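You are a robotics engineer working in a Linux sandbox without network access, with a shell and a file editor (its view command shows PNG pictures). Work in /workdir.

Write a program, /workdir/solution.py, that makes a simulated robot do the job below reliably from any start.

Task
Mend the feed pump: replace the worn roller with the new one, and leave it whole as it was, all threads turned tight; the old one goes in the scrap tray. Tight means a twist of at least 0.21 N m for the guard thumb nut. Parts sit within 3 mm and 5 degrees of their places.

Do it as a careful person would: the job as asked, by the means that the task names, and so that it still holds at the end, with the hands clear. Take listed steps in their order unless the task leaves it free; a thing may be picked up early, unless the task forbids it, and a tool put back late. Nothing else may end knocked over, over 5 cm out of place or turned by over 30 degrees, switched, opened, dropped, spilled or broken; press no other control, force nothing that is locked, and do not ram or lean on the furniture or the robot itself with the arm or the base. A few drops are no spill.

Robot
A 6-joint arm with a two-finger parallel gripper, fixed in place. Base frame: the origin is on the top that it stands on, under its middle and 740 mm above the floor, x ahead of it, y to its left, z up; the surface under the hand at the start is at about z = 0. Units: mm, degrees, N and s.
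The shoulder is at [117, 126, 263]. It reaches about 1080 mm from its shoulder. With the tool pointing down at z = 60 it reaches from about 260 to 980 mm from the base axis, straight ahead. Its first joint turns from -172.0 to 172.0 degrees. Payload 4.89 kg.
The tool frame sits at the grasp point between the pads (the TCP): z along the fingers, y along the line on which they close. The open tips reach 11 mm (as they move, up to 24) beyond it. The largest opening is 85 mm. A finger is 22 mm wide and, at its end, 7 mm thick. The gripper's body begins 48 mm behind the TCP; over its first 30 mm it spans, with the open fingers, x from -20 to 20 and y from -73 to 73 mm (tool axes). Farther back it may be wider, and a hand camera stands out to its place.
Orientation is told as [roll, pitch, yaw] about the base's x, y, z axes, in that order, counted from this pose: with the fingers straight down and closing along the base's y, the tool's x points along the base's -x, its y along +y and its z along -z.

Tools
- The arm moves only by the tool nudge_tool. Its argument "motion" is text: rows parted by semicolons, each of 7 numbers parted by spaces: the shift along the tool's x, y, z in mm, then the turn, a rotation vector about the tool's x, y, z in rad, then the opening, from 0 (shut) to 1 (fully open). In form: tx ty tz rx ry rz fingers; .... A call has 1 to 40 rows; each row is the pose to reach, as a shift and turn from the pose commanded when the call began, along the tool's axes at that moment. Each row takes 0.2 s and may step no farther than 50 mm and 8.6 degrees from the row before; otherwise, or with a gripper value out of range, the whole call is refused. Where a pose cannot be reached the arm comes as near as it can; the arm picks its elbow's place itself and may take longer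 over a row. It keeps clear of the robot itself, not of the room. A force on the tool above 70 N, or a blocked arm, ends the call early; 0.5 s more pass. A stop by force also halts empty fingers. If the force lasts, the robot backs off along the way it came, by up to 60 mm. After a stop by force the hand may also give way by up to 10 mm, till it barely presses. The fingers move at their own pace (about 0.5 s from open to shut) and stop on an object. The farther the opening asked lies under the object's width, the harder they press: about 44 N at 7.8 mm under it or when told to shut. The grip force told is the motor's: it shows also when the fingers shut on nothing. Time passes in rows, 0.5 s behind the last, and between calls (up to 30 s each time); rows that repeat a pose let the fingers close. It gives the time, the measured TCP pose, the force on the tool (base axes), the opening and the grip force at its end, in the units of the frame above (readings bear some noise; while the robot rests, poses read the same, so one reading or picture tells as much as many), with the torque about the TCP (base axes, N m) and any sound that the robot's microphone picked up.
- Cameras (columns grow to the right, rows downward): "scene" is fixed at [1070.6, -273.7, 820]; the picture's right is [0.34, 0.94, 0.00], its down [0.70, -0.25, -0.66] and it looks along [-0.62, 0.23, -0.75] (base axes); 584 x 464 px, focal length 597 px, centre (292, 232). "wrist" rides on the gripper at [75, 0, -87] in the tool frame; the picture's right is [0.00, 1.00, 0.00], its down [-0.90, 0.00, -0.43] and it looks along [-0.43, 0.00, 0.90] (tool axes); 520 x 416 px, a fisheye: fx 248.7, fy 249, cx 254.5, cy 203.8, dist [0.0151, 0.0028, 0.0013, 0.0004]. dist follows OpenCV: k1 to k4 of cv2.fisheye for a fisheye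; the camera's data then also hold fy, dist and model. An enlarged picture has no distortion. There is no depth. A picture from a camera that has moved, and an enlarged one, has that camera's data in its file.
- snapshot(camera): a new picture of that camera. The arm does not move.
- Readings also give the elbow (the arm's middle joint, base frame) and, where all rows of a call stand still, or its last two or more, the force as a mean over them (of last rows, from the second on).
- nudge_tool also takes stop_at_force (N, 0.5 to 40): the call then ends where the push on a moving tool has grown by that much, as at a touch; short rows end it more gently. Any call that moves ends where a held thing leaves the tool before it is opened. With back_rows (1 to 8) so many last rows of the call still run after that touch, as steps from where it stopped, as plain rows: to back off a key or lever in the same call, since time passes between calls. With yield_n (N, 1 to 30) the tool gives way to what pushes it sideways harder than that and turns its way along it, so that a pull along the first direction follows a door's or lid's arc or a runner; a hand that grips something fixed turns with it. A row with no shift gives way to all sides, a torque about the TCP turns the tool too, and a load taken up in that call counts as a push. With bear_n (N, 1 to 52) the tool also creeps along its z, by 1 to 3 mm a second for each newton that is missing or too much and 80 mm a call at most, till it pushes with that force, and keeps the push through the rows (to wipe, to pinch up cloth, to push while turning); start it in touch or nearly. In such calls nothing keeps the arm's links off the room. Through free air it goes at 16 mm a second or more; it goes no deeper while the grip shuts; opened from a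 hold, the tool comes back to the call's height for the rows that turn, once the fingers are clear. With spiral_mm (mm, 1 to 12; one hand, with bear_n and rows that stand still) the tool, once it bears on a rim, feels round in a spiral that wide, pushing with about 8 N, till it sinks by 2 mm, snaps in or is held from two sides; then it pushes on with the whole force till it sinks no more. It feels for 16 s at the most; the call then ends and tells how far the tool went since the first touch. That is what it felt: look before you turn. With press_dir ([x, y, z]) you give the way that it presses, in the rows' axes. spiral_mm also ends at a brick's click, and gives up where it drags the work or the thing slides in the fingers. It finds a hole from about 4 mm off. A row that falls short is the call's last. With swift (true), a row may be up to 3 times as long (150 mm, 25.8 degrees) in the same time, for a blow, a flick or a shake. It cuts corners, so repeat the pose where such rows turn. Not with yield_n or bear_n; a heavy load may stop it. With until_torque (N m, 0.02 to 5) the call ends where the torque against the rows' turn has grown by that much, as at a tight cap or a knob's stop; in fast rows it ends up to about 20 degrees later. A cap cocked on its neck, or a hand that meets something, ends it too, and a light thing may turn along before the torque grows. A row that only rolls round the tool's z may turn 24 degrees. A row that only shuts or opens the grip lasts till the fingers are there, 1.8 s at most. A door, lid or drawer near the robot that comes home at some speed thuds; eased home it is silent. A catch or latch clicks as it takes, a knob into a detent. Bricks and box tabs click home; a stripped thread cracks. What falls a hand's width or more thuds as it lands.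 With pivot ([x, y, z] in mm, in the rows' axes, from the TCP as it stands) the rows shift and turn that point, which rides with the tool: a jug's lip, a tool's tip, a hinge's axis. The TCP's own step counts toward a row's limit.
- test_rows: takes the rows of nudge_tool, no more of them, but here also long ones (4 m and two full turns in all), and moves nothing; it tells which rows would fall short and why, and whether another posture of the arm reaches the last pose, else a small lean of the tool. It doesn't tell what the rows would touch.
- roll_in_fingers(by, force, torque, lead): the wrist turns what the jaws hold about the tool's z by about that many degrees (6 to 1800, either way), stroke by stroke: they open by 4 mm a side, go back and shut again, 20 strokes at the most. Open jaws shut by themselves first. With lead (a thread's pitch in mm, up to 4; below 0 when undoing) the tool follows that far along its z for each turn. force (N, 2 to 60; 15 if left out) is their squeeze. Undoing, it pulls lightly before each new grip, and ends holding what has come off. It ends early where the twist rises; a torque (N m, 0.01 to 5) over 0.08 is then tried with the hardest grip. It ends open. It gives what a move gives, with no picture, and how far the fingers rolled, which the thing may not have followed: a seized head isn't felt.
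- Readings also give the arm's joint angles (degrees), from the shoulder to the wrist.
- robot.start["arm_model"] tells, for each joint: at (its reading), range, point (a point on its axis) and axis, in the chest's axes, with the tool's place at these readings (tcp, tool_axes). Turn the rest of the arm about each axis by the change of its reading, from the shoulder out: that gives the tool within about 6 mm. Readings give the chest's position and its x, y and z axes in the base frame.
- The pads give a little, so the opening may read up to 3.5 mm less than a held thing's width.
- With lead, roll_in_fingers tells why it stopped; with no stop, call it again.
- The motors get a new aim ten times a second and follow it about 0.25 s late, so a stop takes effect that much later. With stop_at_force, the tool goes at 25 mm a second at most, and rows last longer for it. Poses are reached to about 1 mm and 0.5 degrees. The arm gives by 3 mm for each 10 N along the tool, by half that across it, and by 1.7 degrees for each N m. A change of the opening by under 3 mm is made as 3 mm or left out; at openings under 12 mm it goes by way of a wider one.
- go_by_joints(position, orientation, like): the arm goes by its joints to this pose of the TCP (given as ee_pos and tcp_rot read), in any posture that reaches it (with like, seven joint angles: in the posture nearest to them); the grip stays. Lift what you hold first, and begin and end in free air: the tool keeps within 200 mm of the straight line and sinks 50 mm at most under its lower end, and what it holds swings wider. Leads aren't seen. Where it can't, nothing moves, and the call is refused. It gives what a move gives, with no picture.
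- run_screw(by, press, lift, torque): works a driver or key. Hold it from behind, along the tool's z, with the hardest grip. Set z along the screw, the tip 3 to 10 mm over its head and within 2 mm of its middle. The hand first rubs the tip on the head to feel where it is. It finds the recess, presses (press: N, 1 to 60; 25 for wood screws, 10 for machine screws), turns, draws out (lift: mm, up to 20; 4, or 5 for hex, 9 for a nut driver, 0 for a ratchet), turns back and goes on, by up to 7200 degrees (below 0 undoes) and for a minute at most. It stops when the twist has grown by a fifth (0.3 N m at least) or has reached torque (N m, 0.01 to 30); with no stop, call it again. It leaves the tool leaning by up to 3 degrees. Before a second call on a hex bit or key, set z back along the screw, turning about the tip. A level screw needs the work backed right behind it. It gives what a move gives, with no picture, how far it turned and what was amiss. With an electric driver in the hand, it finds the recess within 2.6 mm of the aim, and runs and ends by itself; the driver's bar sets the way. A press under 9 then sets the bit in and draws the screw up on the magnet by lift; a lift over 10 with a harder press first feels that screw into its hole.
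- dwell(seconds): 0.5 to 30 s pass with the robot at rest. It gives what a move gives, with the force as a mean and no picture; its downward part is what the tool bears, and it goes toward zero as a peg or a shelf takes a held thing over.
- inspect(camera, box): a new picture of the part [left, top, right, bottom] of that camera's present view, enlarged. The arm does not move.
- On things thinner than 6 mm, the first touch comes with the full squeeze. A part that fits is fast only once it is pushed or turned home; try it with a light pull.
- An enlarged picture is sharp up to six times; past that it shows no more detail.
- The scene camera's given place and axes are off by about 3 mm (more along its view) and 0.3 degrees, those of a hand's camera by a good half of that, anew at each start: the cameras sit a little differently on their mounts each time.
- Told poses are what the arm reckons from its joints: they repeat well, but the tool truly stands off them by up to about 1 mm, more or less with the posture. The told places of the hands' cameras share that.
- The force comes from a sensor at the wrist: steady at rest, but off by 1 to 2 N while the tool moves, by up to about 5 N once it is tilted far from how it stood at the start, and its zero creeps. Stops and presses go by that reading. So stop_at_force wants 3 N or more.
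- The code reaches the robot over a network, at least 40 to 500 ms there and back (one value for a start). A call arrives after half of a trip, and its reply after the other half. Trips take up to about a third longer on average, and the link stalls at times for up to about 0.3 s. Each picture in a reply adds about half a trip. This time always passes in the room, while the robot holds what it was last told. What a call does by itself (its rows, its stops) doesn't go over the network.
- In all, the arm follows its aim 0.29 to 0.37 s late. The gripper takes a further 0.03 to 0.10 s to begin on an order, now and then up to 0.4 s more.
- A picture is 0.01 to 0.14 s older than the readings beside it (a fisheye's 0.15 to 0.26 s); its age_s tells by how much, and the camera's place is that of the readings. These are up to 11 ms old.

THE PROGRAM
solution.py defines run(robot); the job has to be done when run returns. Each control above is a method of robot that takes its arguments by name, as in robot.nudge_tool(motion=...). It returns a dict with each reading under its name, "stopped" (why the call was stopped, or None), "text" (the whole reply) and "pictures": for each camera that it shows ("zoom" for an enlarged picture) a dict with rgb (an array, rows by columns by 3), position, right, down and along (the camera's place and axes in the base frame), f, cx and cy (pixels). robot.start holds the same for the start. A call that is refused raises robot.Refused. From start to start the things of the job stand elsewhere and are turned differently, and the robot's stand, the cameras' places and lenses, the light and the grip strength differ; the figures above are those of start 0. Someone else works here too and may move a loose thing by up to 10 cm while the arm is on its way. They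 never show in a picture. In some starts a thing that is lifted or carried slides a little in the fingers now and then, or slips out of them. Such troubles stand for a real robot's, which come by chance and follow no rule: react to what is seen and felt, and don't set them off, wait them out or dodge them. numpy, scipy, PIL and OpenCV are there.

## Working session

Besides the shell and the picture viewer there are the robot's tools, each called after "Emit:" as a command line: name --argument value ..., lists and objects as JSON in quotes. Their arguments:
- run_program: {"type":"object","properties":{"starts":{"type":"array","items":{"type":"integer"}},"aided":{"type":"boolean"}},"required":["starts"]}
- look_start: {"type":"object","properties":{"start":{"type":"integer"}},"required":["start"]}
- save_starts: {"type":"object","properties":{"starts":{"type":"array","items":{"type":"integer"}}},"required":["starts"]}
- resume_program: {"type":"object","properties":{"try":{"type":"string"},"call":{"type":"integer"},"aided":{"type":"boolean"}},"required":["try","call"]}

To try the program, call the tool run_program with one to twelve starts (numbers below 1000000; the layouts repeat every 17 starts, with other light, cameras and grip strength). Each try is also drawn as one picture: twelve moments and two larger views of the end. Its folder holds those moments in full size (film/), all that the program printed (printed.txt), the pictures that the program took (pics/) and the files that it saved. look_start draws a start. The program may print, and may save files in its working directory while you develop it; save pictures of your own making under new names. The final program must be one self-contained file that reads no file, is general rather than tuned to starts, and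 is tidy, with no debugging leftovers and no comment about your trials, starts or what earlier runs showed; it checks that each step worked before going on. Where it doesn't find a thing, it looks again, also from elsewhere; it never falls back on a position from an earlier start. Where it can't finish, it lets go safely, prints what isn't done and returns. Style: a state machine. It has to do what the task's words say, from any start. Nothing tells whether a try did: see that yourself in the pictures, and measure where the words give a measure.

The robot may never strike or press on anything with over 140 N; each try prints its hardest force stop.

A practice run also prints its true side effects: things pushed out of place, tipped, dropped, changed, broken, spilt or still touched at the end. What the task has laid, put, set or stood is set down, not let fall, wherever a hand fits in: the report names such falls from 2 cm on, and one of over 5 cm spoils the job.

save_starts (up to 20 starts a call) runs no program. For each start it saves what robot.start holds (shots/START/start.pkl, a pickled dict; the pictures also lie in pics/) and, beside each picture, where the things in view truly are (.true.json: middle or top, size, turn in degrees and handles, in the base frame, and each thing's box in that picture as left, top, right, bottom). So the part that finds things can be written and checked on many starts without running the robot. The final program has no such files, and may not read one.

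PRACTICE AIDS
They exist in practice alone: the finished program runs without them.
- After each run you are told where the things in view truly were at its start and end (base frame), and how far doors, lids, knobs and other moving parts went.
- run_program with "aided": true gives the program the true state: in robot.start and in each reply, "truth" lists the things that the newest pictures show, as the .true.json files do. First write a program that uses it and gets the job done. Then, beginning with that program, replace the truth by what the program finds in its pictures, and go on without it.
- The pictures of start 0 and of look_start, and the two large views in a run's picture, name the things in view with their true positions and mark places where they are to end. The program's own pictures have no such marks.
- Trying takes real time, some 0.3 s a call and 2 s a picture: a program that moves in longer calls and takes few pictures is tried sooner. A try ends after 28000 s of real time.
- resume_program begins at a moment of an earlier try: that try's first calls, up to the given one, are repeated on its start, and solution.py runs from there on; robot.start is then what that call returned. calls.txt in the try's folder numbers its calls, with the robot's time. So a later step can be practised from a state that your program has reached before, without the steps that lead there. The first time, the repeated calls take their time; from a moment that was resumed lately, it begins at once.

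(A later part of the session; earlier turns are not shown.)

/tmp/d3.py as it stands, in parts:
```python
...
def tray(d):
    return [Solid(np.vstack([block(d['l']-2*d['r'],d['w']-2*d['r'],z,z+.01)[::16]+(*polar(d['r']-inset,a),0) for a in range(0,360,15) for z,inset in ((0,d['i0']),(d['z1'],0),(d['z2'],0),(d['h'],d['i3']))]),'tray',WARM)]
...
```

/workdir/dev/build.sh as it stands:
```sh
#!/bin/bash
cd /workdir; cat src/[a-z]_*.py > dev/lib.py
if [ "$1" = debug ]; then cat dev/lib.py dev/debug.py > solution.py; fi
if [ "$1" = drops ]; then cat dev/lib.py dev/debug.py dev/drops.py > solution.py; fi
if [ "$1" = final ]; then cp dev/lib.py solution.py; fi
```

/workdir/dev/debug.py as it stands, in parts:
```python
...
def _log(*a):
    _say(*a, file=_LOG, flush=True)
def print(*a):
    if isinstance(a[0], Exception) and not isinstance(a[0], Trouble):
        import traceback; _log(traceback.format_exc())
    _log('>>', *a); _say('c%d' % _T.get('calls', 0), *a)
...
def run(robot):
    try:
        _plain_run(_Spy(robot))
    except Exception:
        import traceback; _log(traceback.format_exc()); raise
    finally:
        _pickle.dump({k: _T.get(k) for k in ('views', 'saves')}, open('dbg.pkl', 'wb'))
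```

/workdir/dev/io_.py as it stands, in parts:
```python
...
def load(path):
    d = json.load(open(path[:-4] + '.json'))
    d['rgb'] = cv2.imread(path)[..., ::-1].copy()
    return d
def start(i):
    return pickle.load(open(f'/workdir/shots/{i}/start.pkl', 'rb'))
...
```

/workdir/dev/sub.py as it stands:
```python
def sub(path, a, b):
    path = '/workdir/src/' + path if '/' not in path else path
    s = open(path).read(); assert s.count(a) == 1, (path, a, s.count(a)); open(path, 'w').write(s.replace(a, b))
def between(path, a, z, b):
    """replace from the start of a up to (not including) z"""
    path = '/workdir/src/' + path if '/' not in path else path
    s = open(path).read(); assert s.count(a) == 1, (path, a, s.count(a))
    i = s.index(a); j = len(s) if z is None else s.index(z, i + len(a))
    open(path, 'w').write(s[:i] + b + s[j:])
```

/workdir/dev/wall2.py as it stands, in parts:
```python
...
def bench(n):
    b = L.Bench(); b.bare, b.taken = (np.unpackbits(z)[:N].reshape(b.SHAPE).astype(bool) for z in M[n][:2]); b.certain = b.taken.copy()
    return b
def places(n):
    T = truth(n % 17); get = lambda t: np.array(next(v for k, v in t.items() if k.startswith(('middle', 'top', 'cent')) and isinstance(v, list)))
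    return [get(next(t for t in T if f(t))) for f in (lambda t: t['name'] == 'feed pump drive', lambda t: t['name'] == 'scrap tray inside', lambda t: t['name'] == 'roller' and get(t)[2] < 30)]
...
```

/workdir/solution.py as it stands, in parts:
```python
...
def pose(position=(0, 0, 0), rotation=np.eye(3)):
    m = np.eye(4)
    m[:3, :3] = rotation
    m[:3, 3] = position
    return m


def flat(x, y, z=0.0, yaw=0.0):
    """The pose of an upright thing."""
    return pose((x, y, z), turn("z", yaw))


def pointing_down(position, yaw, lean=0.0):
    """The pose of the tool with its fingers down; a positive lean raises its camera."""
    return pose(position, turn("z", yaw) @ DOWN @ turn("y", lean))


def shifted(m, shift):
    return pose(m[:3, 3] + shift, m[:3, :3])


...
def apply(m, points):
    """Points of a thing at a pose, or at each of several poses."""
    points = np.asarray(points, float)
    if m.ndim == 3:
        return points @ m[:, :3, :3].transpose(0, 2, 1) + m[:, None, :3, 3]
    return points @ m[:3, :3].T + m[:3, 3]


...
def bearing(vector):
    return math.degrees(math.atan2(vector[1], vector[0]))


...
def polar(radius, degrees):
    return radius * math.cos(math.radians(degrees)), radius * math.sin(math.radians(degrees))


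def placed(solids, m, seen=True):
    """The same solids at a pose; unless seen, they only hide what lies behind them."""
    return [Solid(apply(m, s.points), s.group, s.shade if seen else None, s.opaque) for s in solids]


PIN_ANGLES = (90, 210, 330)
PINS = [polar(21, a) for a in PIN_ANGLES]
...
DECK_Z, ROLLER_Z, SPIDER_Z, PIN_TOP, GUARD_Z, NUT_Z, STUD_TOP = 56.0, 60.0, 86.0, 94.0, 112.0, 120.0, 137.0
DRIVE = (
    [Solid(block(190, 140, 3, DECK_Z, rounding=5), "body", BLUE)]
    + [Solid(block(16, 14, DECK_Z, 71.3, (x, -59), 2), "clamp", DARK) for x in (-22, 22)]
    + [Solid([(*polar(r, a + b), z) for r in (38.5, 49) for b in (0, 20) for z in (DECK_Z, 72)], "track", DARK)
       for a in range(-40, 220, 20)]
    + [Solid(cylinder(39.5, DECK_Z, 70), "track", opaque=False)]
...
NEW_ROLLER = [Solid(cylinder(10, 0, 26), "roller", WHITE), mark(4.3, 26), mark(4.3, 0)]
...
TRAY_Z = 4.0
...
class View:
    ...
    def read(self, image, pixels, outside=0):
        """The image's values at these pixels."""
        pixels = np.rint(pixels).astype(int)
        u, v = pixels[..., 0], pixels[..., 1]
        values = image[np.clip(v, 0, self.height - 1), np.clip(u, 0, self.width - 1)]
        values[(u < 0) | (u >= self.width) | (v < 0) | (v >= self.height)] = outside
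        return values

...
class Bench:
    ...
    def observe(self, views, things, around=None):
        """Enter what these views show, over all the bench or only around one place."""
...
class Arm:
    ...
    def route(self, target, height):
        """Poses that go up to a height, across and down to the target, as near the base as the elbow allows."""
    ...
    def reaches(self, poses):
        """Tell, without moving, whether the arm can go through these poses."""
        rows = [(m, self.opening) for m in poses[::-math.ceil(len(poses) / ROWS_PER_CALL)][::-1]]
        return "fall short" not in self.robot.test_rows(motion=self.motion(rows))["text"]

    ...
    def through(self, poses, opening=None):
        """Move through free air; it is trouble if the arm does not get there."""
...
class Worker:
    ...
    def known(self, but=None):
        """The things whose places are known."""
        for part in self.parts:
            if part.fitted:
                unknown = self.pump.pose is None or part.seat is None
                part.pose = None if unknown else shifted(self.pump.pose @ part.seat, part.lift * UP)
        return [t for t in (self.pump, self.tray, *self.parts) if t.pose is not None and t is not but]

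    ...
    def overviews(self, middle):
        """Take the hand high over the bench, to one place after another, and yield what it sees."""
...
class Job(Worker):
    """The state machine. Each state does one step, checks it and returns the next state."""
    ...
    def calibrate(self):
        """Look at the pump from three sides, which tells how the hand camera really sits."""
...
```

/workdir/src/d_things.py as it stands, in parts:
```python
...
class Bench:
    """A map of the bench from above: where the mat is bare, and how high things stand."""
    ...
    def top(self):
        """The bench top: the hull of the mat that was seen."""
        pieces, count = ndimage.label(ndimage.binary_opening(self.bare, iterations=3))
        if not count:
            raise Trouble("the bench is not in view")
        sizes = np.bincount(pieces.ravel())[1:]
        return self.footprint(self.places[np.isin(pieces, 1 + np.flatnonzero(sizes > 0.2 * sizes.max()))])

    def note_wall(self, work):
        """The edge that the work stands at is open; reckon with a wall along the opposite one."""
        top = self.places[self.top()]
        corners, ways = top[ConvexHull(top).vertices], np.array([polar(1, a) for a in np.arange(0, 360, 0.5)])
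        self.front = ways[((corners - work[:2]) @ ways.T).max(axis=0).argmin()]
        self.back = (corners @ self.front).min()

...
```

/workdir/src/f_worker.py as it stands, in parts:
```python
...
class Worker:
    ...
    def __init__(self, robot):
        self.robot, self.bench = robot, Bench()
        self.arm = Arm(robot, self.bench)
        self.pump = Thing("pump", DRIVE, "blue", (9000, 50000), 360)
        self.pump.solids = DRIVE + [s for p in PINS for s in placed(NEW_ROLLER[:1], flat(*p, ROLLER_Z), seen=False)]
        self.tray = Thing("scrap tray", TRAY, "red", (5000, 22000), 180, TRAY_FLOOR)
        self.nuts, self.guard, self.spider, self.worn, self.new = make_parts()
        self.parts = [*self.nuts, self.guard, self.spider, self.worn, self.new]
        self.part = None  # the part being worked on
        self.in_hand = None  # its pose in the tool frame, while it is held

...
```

```bash
cd /workdir/dev; PYTHONPATH=.:$PYTHONPATH python3 - <<'E'
from sub import *
sub('d_things.py', '''        top = self.places[self.top()]
        corners, ways = top[ConvexHull(top).vertices], np.array([polar(1, a) for a in np.arange(0, 360, 0.5)])
''', '''        mat = self.places[ndimage.binary_opening(self.bare, iterations=3) & self.top()]
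        corners, ways = mat[ConvexHull(mat).vertices], np.array([polar(1, a) for a in np.arange(0, 360, 0.5)])
''')
sub('d_things.py', "self.back = (corners @ self.front).min()", "self.back = np.percentile(mat @ self.front, 0.2)")
sub('f_worker.py', '''        self.robot, self.bench = robot, Bench()
''', '''        self.bench = Bench()
''')
E
cd /workdir; dev/build.sh; cd dev; python3 - <<'E'
from wall2 import *
o=[]
for n in sorted(M, key=lambda n: n % 17):
    b = bench(n); p = places(n); b.note_wall(p[0])
    o.append('%d:%.1f/%d' % (n % 17, L.bearing(b.front), -b.back))
print(' '.join(o))
E
cd /workdir; sed -n '/^def run(robot):/,$p' runs/044_start3085/solution.py | tail -70 | cut -c1-260
```

```text
0:-90.5/467 0:-90.0/462 1:-135.5/619 1:-135.5/612 2:-89.5/412 2:-90.0/411 3:-90.0/360 3:-91.0/377 3:-90.5/371 4:-90.0/411 4:-90.0/411 4:-90.0/408 5:-90.5/368 5:-90.5/368 6:-135.5/558 6:-135.0/551 7:-90.0/312 7:-90.0/309 8:-89.5/302 9:-90.5/373 10:-135.0/513 10:-135.0/506 11:-89.5/454 12:-90.0/363 13:-90.0/465 13:-89.5/455 14:-89.5/457 14:-89.5/455 15:-90.0/309 15:-90.0/306 16:-90.5/472 16:-90.5/467
    def __getattr__(s, name):
        f = getattr(s._r, name)
        def call(**k):
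            r = f(**k)
            _T['calls'] = _T.get('calls', 0) + 1
            if r.get('truth'): _T['truth'] = r['truth']
            if name not in ('snapshot', 'inspect', 'test_rows'):
                extra = [l for l in r['text'].split('\n') if l.split(':')[0] not in ('clock', 'ee_pos', 'tcp_rot', 'contact_force', 'ft_torque', 'gripper_width', 'grip_force', 'joint angles', 'elbow', 'chest position', 'chest axes', 'mean force', "joints allow
                _log('    c%d t%.0f n%d %s p%s r%s F%s Tz %.2f w%.1f j6 %.0f %s' % (_T['calls'], r['clock'], k.get('motion', '').count(';') + 1, {a: b for a, b in k.items() if a != 'motion'} or '', r['ee_pos'], r['tcp_rot'], r['contact_force'], r['ft_torque'][
            elif r.get('truth'):
                now = sorted((t['name'][-9:], t['centre'], t['yaw'], t['tilt']) for t in r['truth'] if 'centre' in t)
                seen = _T.setdefault('seen', set())
                new = [t for t in now if str(t) not in seen]
                seen.update(str(t) for t in now)
                if new: _log('      truth', ' '.join('%s%s/%d/%d' % (n, [int(v) for v in c], y, t) for n, c, y, t in new))
            return r
        return call
def _trace(name):
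    f = getattr(Job, name)
    def g(self, *a, **k):
        _T['state'] = (name, self.part and self.part.name); _T['job'] = self
        _log('STATE', name, self.part and self.part.name, 'c%d' % _T.get('calls', 0), 'cpu %.0f' % _time.process_time())
        if not a:
            keep = self.robot, self.arm.robot, self.arm.lens
            self.robot = self.arm.robot = self.arm.lens = None
            _T.setdefault('saves', {}).setdefault(_T.get('calls', 0), (name, _freeze(self)))
            self.robot, self.arm.robot, self.arm.lens = keep
        return f(self, *a, **k)
    g.__name__ = name
    setattr(Job, name, g)
def _freeze(job):
    things = {t.name: {k: v for k, v in vars(t).items() if k in ('pose', 'seat', 'fitted', 'first_hold', 'lift')} for t in [job.pump, job.tray, *job.parts]}
    import copy
    return copy.deepcopy(dict(things=things, remove=[p.name for p in job.to_remove], fit=[p.name for p in job.to_fit], part=job.part and job.part.name, in_hand=job.in_hand, aim=job.arm.aim, opening=job.arm.opening, mount=job.arm.mount, bare=np.packbits(job.ben
for _n in ('survey', 'calibrate', 'unscrew', 'tell_worn', 'lift_off', 'park', 'scrap', 'fetch', 'slip_on', 'screw_on', 'finish', 'retrieve', 'tighten', 'check_seat', 'stand_up', 'inspect_work', 'regrip', 'find_again', 'give_up', 'locate', 'push_free', 'check_a
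    if hasattr(Job, _n): _trace(_n)
MOST_VISITS = 5
def run(robot):
    try:
        _plain_run(_Spy(robot))
    except Exception:
        import traceback; _log(traceback.format_exc()); raise
    finally:
        _pickle.dump({k: _T.get(k) for k in ('views', 'saves')}, open('dbg.pkl', 'wb'))


# ======== from a resumed moment: all but the second nut is done
MOST_VISITS = 14
def _resumed(robot):
    now = robot.start
    robot.start = _pickle.load(open('/workdir/shots/3085/start.pkl', 'rb'))
    job = Job(robot)
    job.arm.reading = now; job.arm.aim = job.arm.tool; job.arm.opening = job.arm.width
    job.pump.pose, job.tray.pose = flat(606, -243, 0, -3), flat(876, -256, 0, -35)
    job.worn.seat = job.new.seat = flat(*PINS[2], ROLLER_Z, PIN_ANGLES[2])
    job.pump.solids = DRIVE + [s for k in (0, 1) for s in placed(NEW_ROLLER[:1], flat(*PINS[k], ROLLER_Z))]
    nut = job.nuts[1]
    job.new.fitted, job.worn.fitted, nut.fitted = True, False, False
    job.worn.pose = flat(876, -256, TRAY_Z)
    job.to_remove, job.to_fit = [], [nut]
    views = [job.scene]
    for view in job.overviews(job.pump.pose[:2, 3]):
        views.append(view)
        if len(views) > 3: break
    job.bench.observe(views, job.known())
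    job.calibrate()
    nut.pose = flat(580, -120); job.sought = job.part = nut
    job.guess = job.find_again
    job.run()
_plain_run = _resumed
```

```bash
cd /workdir; python3 - <<'E'
s=open('dev/debug.py').read()
s=s.replace("keep = self.robot, self.arm.robot, self.arm.lens","keep = self.arm.robot, self.arm.lens").replace("self.robot = self.arm.robot = self.arm.lens = None","self.arm.robot = self.arm.lens = None").replace("self.robot, self.arm.robot, self.arm.lens = keep","self.arm.robot, self.arm.lens = keep")
open('dev/debug.py','w').write(s)
E
cat > dev/stub3110.py <<'E'


# ======== from a resumed moment: the pump is open and the new roller has rolled away
MOST_VISITS = 6
def _resumed(robot):
    now = robot.start
    robot.start = _pickle.load(open('/workdir/shots/3110/start.pkl', 'rb'))
    job = Job(robot)
    job.arm.reading = now; job.arm.aim = job.arm.tool; job.arm.opening = job.arm.width
    job.pump.pose, job.tray.pose = flat(442, 1, 0, -14), flat(731, -31, 0, 21)
    job.worn.seat = job.new.seat = flat(*PINS[2], ROLLER_Z, PIN_ANGLES[2])
    job.pump.solids = DRIVE + [s for k in (0, 1) for s in placed(NEW_ROLLER[:1], flat(*PINS[k], ROLLER_Z))]
    for part, m in zip((*job.nuts, job.guard, job.spider, job.worn), (flat(628, 31), flat(606, -90), flat(438, -149), flat(569, -149, 0, 15), flat(732, -32, TRAY_Z))):
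        part.fitted, part.pose = False, m
    job.to_remove, job.to_fit = [], [job.new]
    views = [job.scene]
    for view in job.overviews(job.pump.pose[:2, 3]):
        views.append(view)
        if len(views) > 3: break
    job.bench.observe(views, job.known())
    job.bench.note_wall(job.pump.pose[:3, 3])
    _log('WALL', job.bench.front, job.bench.back)
    job.calibrate()
    job.new.pose = flat(282, 237); job.sought = job.part = job.new
    job.guess = job.find_again
    job.run()
_plain_run = _resumed
E
dev/build.sh debug; cat dev/stub3110.py >> solution.py; python3 -c "
import sys; sys.path.insert(0,'dev'); import lib as L; print(L.PINS, L.apply(L.flat(442,1,0,-14),[(*p,0) for p in L.PINS]))"
```

```text
[(1.2858791391047208e-15, 21.0), (-18.186533479473212, -10.500000000000002), (18.186533479473205, -10.500000000000009)] [[447.08035981  21.37621025   0.        ]
 [421.81350439  -4.78838447   0.        ]
 [457.10613581 -13.58782578   0.        ]]
```

Emit:
save_starts --starts '[3110]'

```text
shots/3110: start.pkl, pics/000_scene.true.json, pics/000_wrist.true.json
```

Emit:
resume_program --try "047_start3110" --call 165 --aided true

```text
start 3110: the program ran to its end; ended at 452 s after 75 calls; force stops 0; side effects: none; picture: runs/049_start3110/film.png
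truly, at the start (base frame, mm): feed pump drive middle [442.0, 1.0, 69.0], turned -14.0 degrees; roller middle [447.0, 22.0, 73.0], turned -14.0 degrees; roller middle [422.0, -5.0, 73.0], turned -14.0 degrees; roller middle [267.0, -139.0, 13.0], turned 140.0 degrees; rotor spider middle [443.0, 6.0, 97.0], turned -14.0 degrees; rotor guard middle [442.0, 1.0, 125.0], turned -14.0 degrees; guard thumb nut middle [378.0, 17.0, 128.0], turned -14.0 degrees; guard thumb nut middle [506.0, -14.0, 128.0], turned -14.0 degrees; worn roller middle [457.0, -13.0, 73.0], turned -14.0 degrees; scrap tray inside top [731.0, -31.0, 4.0], turned 21.0 degrees; feed pump leaflet middle [601.0, 258.0, 133.0], turned 11.0 degrees
truly, at the end (base frame, mm): feed pump drive middle [442.0, 1.0, 69.0], turned -14.0 degrees; roller middle [447.0, 22.0, 73.0], turned -14.0 degrees; roller middle [422.0, -4.0, 73.0], turned -14.0 degrees; roller middle [457.0, -13.0, 73.0], turned 38.0 degrees; rotor spider middle [568.0, -144.0, 11.0], turned 15.0 degrees; rotor guard middle [438.0, -149.0, 13.0], turned 0.0 degrees; guard thumb nut middle [628.0, 31.0, 8.0], turned 70.0 degrees; guard thumb nut middle [606.0, -90.0, 8.0], turned 46.0 degrees; worn roller middle [732.0, -32.0, 17.0], turned -17.0 degrees; scrap tray inside top [731.0, -31.0, 4.0], turned 21.0 degrees; scrap tray middle [731.0, -31.0, 15.0], turned 21.0 degrees; feed pump leaflet middle [601.0, 258.0, 133.0], turned 11.0 degrees
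c75 The pump is mended.
```

```bash
cd /workdir; grep -v "fit#" runs/049_start3110/log.txt | cut -c1-200 | sed -n '8,110p'
```

```text
    c10 t339 n6  p[442.1, 0.5, 249.6] r[-0.1, 0.0, -0.4] F[0.4, -0.2, 0.8] Tz 0.01 w85.2 j6 -20 
    c12 t342 n8  p[442.1, 0.7, 200.0] r[0.0, -0.2, -90.4] F[0.6, -1.1, 0.1] Tz 0.02 w85.2 j6 70 
    c14 t345 n7  p[442.0, 0.7, 199.9] r[-0.1, -0.1, 179.7] F[0.6, -0.2, 0.5] Tz 0.02 w85.2 j6 160 
STATE find_again new roller c15 cpu 2
    c17 t352 n24  p[294.3, 304.2, 379.5] r[-0.1, 0.3, 40.1] F[0.2, -1.2, -0.7] Tz 0.01 w85.2 j6 -8 
    c25 t362 n4  p[277.3, 324.6, 249.7] r[-0.1, 0.0, 56.1] F[0.5, -0.6, 0.2] Tz 0.01 w85.2 j6 -20 
    c27 t365 n8  p[277.0, 324.3, 200.0] r[-0.2, 0.1, -34.1] F[0.9, -0.4, 0.6] Tz 0.03 w85.2 j6 70 
    c29 t368 n7  p[277.5, 324.7, 199.7] r[0.0, 0.0, -123.9] F[0.7, -0.7, -0.7] Tz 0.00 w85.2 j6 160 
STATE fetch new roller c30 cpu 10
    c32 t377 n14  p[272.1, 324.7, 191.9] r[0.1, 0.1, 117.8] F[0.7, -0.3, 0.5] Tz 0.02 w34.5 j6 -81 
    c35 t382 n14  p[288.6, 408.9, 55.1] r[0.2, -22.0, 118.4] F[0.0, 0.0, -0.5] Tz -0.03 w34.5 j6 -86 
    c37 t384 n2  p[288.0, 409.5, 55.3] r[0.1, -22.0, 117.9] F[0.2, -0.1, -0.8] Tz -0.03 w34.5 j6 -85 
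    c38 t387 n7 {'stop_at_force': 6} p[282.8, 419.6, 27.9] r[0.1, -22.0, 118.0] F[0.7, -0.2, -0.8] Tz 0.00 w34.5 j6 -84 
    c39 t388 n1  p[282.8, 419.5, 27.9] r[0.1, -22.0, 117.9] F[0.8, -0.2, -0.7] Tz 0.00 w18.3 j6 -84 
STATE park new roller c39 cpu 11
    c41 t399 n40  p[665.9, -12.8, 330.1] r[-0.5, 41.2, -36.9] F[-1.3, 0.2, -2.0] Tz -0.16 w18.3 j6 14 
    c42 t403 n14  p[797.5, -130.4, 191.5] r[-0.3, 63.1, -90.4] F[2.2, 0.8, -1.2] Tz 0.26 w18.3 j6 34 
      truth roller[798, -113, 182]/22/175
    c44 t405 n4  p[797.7, -130.4, 61.8] r[-0.4, 63.0, -90.5] F[1.9, 0.8, -1.3] Tz 0.22 w18.3 j6 34 
      truth roller[797, -113, 52]/22/175
    c46 t407 n2  p[798.1, -130.7, 35.4] r[-0.4, 63.0, -90.4] F[1.7, 0.1, -1.2] Tz 0.20 w18.3 j6 34 
    c47 t410 n7 {'stop_at_force': 4} p[797.7, -130.6, 23.8] r[-0.4, 63.0, -90.4] F[1.7, 0.4, -0.4] Tz 0.22 w18.3 j6 34 stopped in row 7: FORCE; LINE
    c48 t411 n1  p[797.7, -130.6, 23.7] r[-0.4, 63.0, -90.4] F[1.7, 0.2, -1.4] Tz 0.19 w31.5 j6 34 
    c49 t413 n2  p[797.7, -130.3, 53.9] r[-0.4, 63.0, -90.4] F[1.4, 0.8, -2.1] Tz 0.15 w31.5 j6 34 
STATE fetch new roller c49 cpu 12
      truth roller[798, -115, 13]/23/180
    c51 t418 n17  p[797.4, -114.6, 192.4] r[-0.2, -0.2, -60.1] F[0.8, -0.2, -0.1] Tz 0.01 w34.5 j6 41 
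    c54 t421 n6  p[797.7, -115.7, 56.2] r[-0.2, -0.1, -60.1] F[0.4, -0.9, 1.0] Tz 0.02 w34.5 j6 41 
    c56 t423 n2  p[797.8, -115.8, 56.2] r[-0.2, -0.1, -60.1] F[0.6, -0.9, 0.6] Tz 0.02 w34.5 j6 41 
    c57 t425 n4 {'stop_at_force': 6} p[797.5, -116.2, 37.8] r[-0.2, -0.1, -60.1] F[0.8, -1.1, 0.0] Tz 0.02 w34.5 j6 41 
    c58 t426 n1  p[797.5, -116.2, 38.0] r[-0.2, -0.1, -60.1] F[1.3, -0.5, 0.3] Tz 0.01 w19.5 j6 41 
STATE slip_on new roller c58 cpu 13
      truth roller[797, -115, 13]/22/180
    c60 t431 n14  p[457.3, -13.8, 192.0] r[-0.2, 0.1, -43.9] F[0.9, -0.7, 0.2] Tz 0.01 w19.5 j6 22 
      truth roller[456, -13, 168]/38/179
    c62 t433 n2  p[457.8, -13.9, 146.0] r[-0.2, 0.0, -44.0] F[0.7, -0.5, 0.6] Tz 0.02 w19.5 j6 22 
      truth roller[456, -13, 122]/38/180
    c65 t436 n2  p[458.5, -14.5, 135.4] r[-0.2, 0.1, -44.0] F[-0.1, -0.7, -0.1] Tz 0.01 w19.5 j6 22 
    c66 t440 n14 {'stop_at_force': 5} p[458.7, -14.5, 97.2] r[-0.2, 0.0, -44.0] F[0.1, -0.8, 0.6] Tz 0.01 w19.5 j6 22 stopped in row 14: FORCE; LINE
    c67 t441 n1  p[458.7, -14.5, 97.1] r[-0.2, 0.0, -44.0] F[0.0, -0.8, 0.2] Tz 0.01 w31.5 j6 22 
    c68 t442 n2  p[458.1, -14.0, 127.1] r[-0.2, 0.0, -44.0] F[0.7, -0.6, -1.3] Tz 0.01 w31.5 j6 22 
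STATE check_seat new roller c68 cpu 14
      truth roller[457, -13, 73]/38/180
    c70 t445 n6  p[441.8, 1.4, 259.8] r[-0.1, -0.1, -42.9] F[0.2, -0.9, 0.2] Tz 0.00 w85.2 j6 23 
    c72 t449 n8  p[731.0, -30.5, 259.1] r[-0.1, 0.1, -36.8] F[0.2, 0.2, 0.0] Tz 0.01 w85.2 j6 23 
STATE finish new roller c74 cpu 14
    c75 t451 n2  p[730.8, -30.7, 259.3] r[-0.1, 0.1, -36.8] F[0.5, 0.2, 0.1] Tz 0.01 w85.2 j6 23 
>> The pump is mended.
```

View /workdir/runs/049_start3110/film.png

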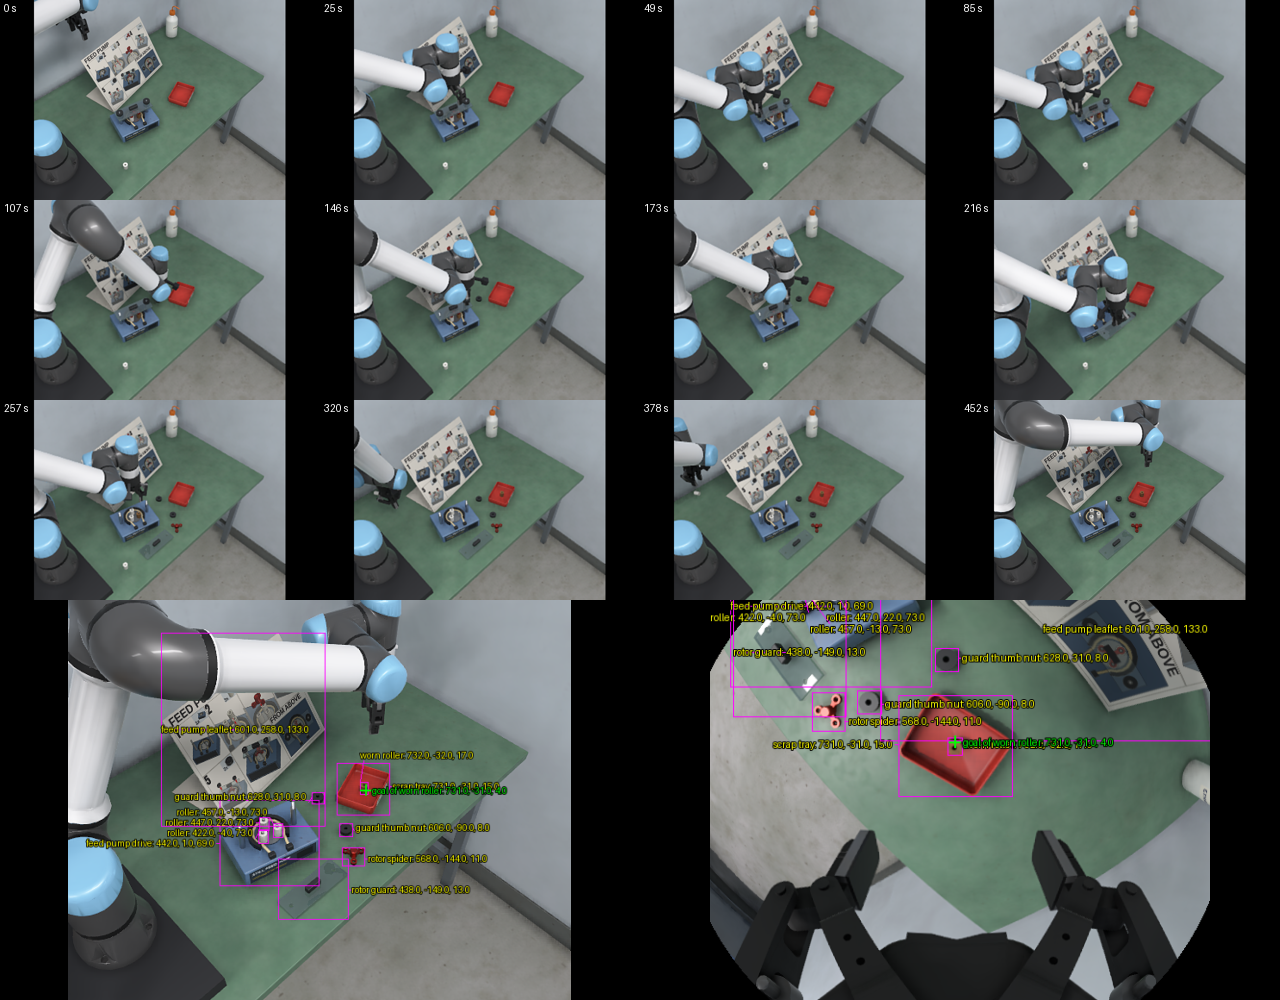

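```bash
cd /workdir; dev/build.sh final; python3 dev/lint.py; awk 'length>120' solution.py; cp solution.py keep/v026.py; rm -rf keep/src026; cp -r src keep/src026; md5sum solution.py; diff keep/v025.py solution.py; cd dev; python3 - <<'E'
from io_ import *
class Hits(Fake):
    n = 0
    def nudge_tool(s, motion, **k):
        s.n += 1
        return dict(s.start, stopped='stopped in row 5: the force on the tool passed its limit at 75 N', text='')
r = Hits(start(16)); job = L.Job(r); goal = L.pointing_down((500, 0, 250), 0)
for _ in range(3):
    try: job.arm.through(job.arm.route(goal, 200))
    except L.Trouble as t: print(r.n, t)
print('reaches barred:', job.arm.reaches([goal]), 'other:', job.arm.reaches([L.shifted(goal, (40, 0, 0))]))
r = Hits(start(16)); L.run(r); print('moves in a run in which everything is blocked:', r.n)
E
```

```text
5f7822cb3025a54bac8fda79414accc4  solution.py
671a672
>     TURNING_ROOM = 140.0  # what the hand and its camera need round the tool's axis
678a680
>         self.front, self.back = np.zeros(2), -999.0  # the way from the wall, and the wall's place along it
723a726,740
>     def note_wall(self, work):
>         """The edge that the work stands at is open; reckon with a wall along the opposite one."""
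>         mat = self.places[ndimage.binary_opening(self.bare, iterations=3) & self.top()]
>         corners, ways = mat[ConvexHull(mat).vertices], np.array([polar(1, a) for a in np.arange(0, 360, 0.5)])
>         self.front = ways[((corners - work[:2]) @ ways.T).max(axis=0).argmin()]
>         self.back = np.percentile(mat @ self.front, 0.2)
> 
>     def from_wall(self, points):
>         return points[..., :2] @ self.front - self.back
> 
>     def off_wall(self, tool):
>         """A tool's pose, drawn back from the wall till the hand can turn there."""
>         lack = self.TURNING_ROOM - self.from_wall(apply(tool, [(0, 0, 0), (0, 0, -240)])).min()
>         return shifted(tool, (*self.front * max(lack, 0), 0))
> 
776a794
>         heights[self.from_wall(self.places) < 0] = 2000
817,818c835,837
<     def __init__(self, robot):
<         self.robot, self.reading = robot, robot.start
---
>     def __init__(self, robot, bench):
>         self.robot, self.reading, self.bench = robot, robot.start, bench
>         self.barred = np.empty((0, 4, 4))  # the poses on the way to which the hand has hit something
911a931,934
>     def slide(self, a, b):
>         """Poses that shift the tool sideways, with a halt at either end; none if it is there already."""
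>         return [a, *self.leg(a, b, 25, spin=0), b] if apart(a, b) > 0.01 else []
> 
913c936
<         """Poses that go up to a height, across and down to the target, as near the base as the elbow allows."""
---
>         """Poses that go up to a height, across and down to the target, off the wall and as the elbow allows."""
918c941,943
<         over = at_height(target, max(height, target[2, 3]))
---
>         poses += self.slide(poses[-1], self.bench.off_wall(poses[-1]))
>         last = at_height(target, max(height, target[2, 3]))
>         over = self.bench.off_wall(last)
927,929c952,954
<         poses += self.leg(poses[-1], over)
<         if target[2, 3] < over[2, 3] - 1:
<             poses += poses[-1:] + self.leg(over, target, spin=0)
---
>         poses += self.leg(poses[-1], over) + self.slide(over, last)
>         if target[2, 3] < last[2, 3] - 1:
>             poses += poses[-1:] + self.leg(last, target, spin=0)
948a974,975
>         if alike(self.barred, poses[-1]).any():
>             return False
983a1011,1012
>         if alike(self.barred, poses[-1]).any():
>             raise Trouble("the way there is blocked")
985a1015,1016
>         if stopped and "passed its limit" in stopped:
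>             self.barred = np.concatenate([self.barred, poses[-1:]])
1066c1097,1098
<         self.robot, self.arm, self.bench = robot, Arm(robot), Bench()
---
>         self.bench = Bench()
>         self.arm = Arm(robot, self.bench)
1110,1114c1142,1147
<     def hover_over(self, m, height, angle):
<         """Take the open hand over a place, with the wrist at this angle; higher up beside something tall."""
<         if self.bench.from_tall(m[:3, 3]) < 80:
<             height = Bench.TALL + 25
<         self.arm.through(self.way_to(self.arm.with_wrist(pointing_down((*m[:2, 3], height), 0), angle)), FULL_OPENING)
---
>     def way_over(self, m, height, angle):
>         """The way to look down on a place, with the wrist at this angle; higher up beside something tall."""
>         tool = self.bench.off_wall(pointing_down((*m[:2, 3], height), 0))
>         if self.bench.from_tall(tool[:3, 3]) < 80:
>             tool = at_height(tool, Bench.TALL + 25)
>         return self.way_to(self.arm.with_wrist(tool, angle))
1116,1117c1149,1150
<     def can_hover_over(self, m):
<         return self.arm.reaches(self.way_to(self.arm.with_wrist(pointing_down((*m[:2, 3], CLEAR_Z), 0), 0)))
---
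>     def hover_over(self, m, height, angle):
>         self.arm.through(self.way_over(m, height, angle), FULL_OPENING)
1232c1265
<             if fit and self.on_the_mat(part, view, fit.pose) and self.can_hover_over(fit.pose):
---
>             if fit and self.on_the_mat(part, view, fit.pose) and self.arm.reaches(self.way_over(fit.pose, 250, 0)):
1414c1447
<         arm.through(self.way_to(over), part.opening)
---
>         arm.through(self.way_to(self.bench.off_wall(over)), part.opening)
1489a1523
> MOST_KNOCKS = 2
1525a1560
>                     self.bench.note_wall(self.pump.pose[:3, 3])
1888c1923,1924
<             if visits[state, self.part] > MOST_VISITS * (10 if state == self.choose else 1):
---
>             in_circles = visits[state, self.part] > MOST_VISITS * (10 if state == self.choose else 1)
>             if in_circles or len(self.arm.barred) >= MOST_KNOCKS:
1 the arm did not get there (stopped in row 5: the force on the tool passed its limit at 75 N)
1 the way there is blocked
1 the way there is blocked
reaches barred: False other: True
the arm did not get there (stopped in row 5: the force on the tool passed its limit at 75 N)
the arm did not get there (stopped in row 5: the force on the tool passed its limit at 75 N)
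the arm did not get there (stopped in row 5: the force on the tool passed its limit at 75 N)
NOT DONE: the thumb nut 1 is not taken off
NOT DONE: the thumb nut 2 is not taken off
NOT DONE: the guard is not taken off
NOT DONE: the spider is not taken off
NOT DONE: the worn roller is not in the tray
NOT DONE: the new roller is not fitted
NOT DONE: the spider is not fitted
NOT DONE: the guard is not fitted
NOT DONE: the thumb nut 1 is not fitted
NOT DONE: the thumb nut 2 is not fitted
moves in a run in which everything is blocked: 3
```

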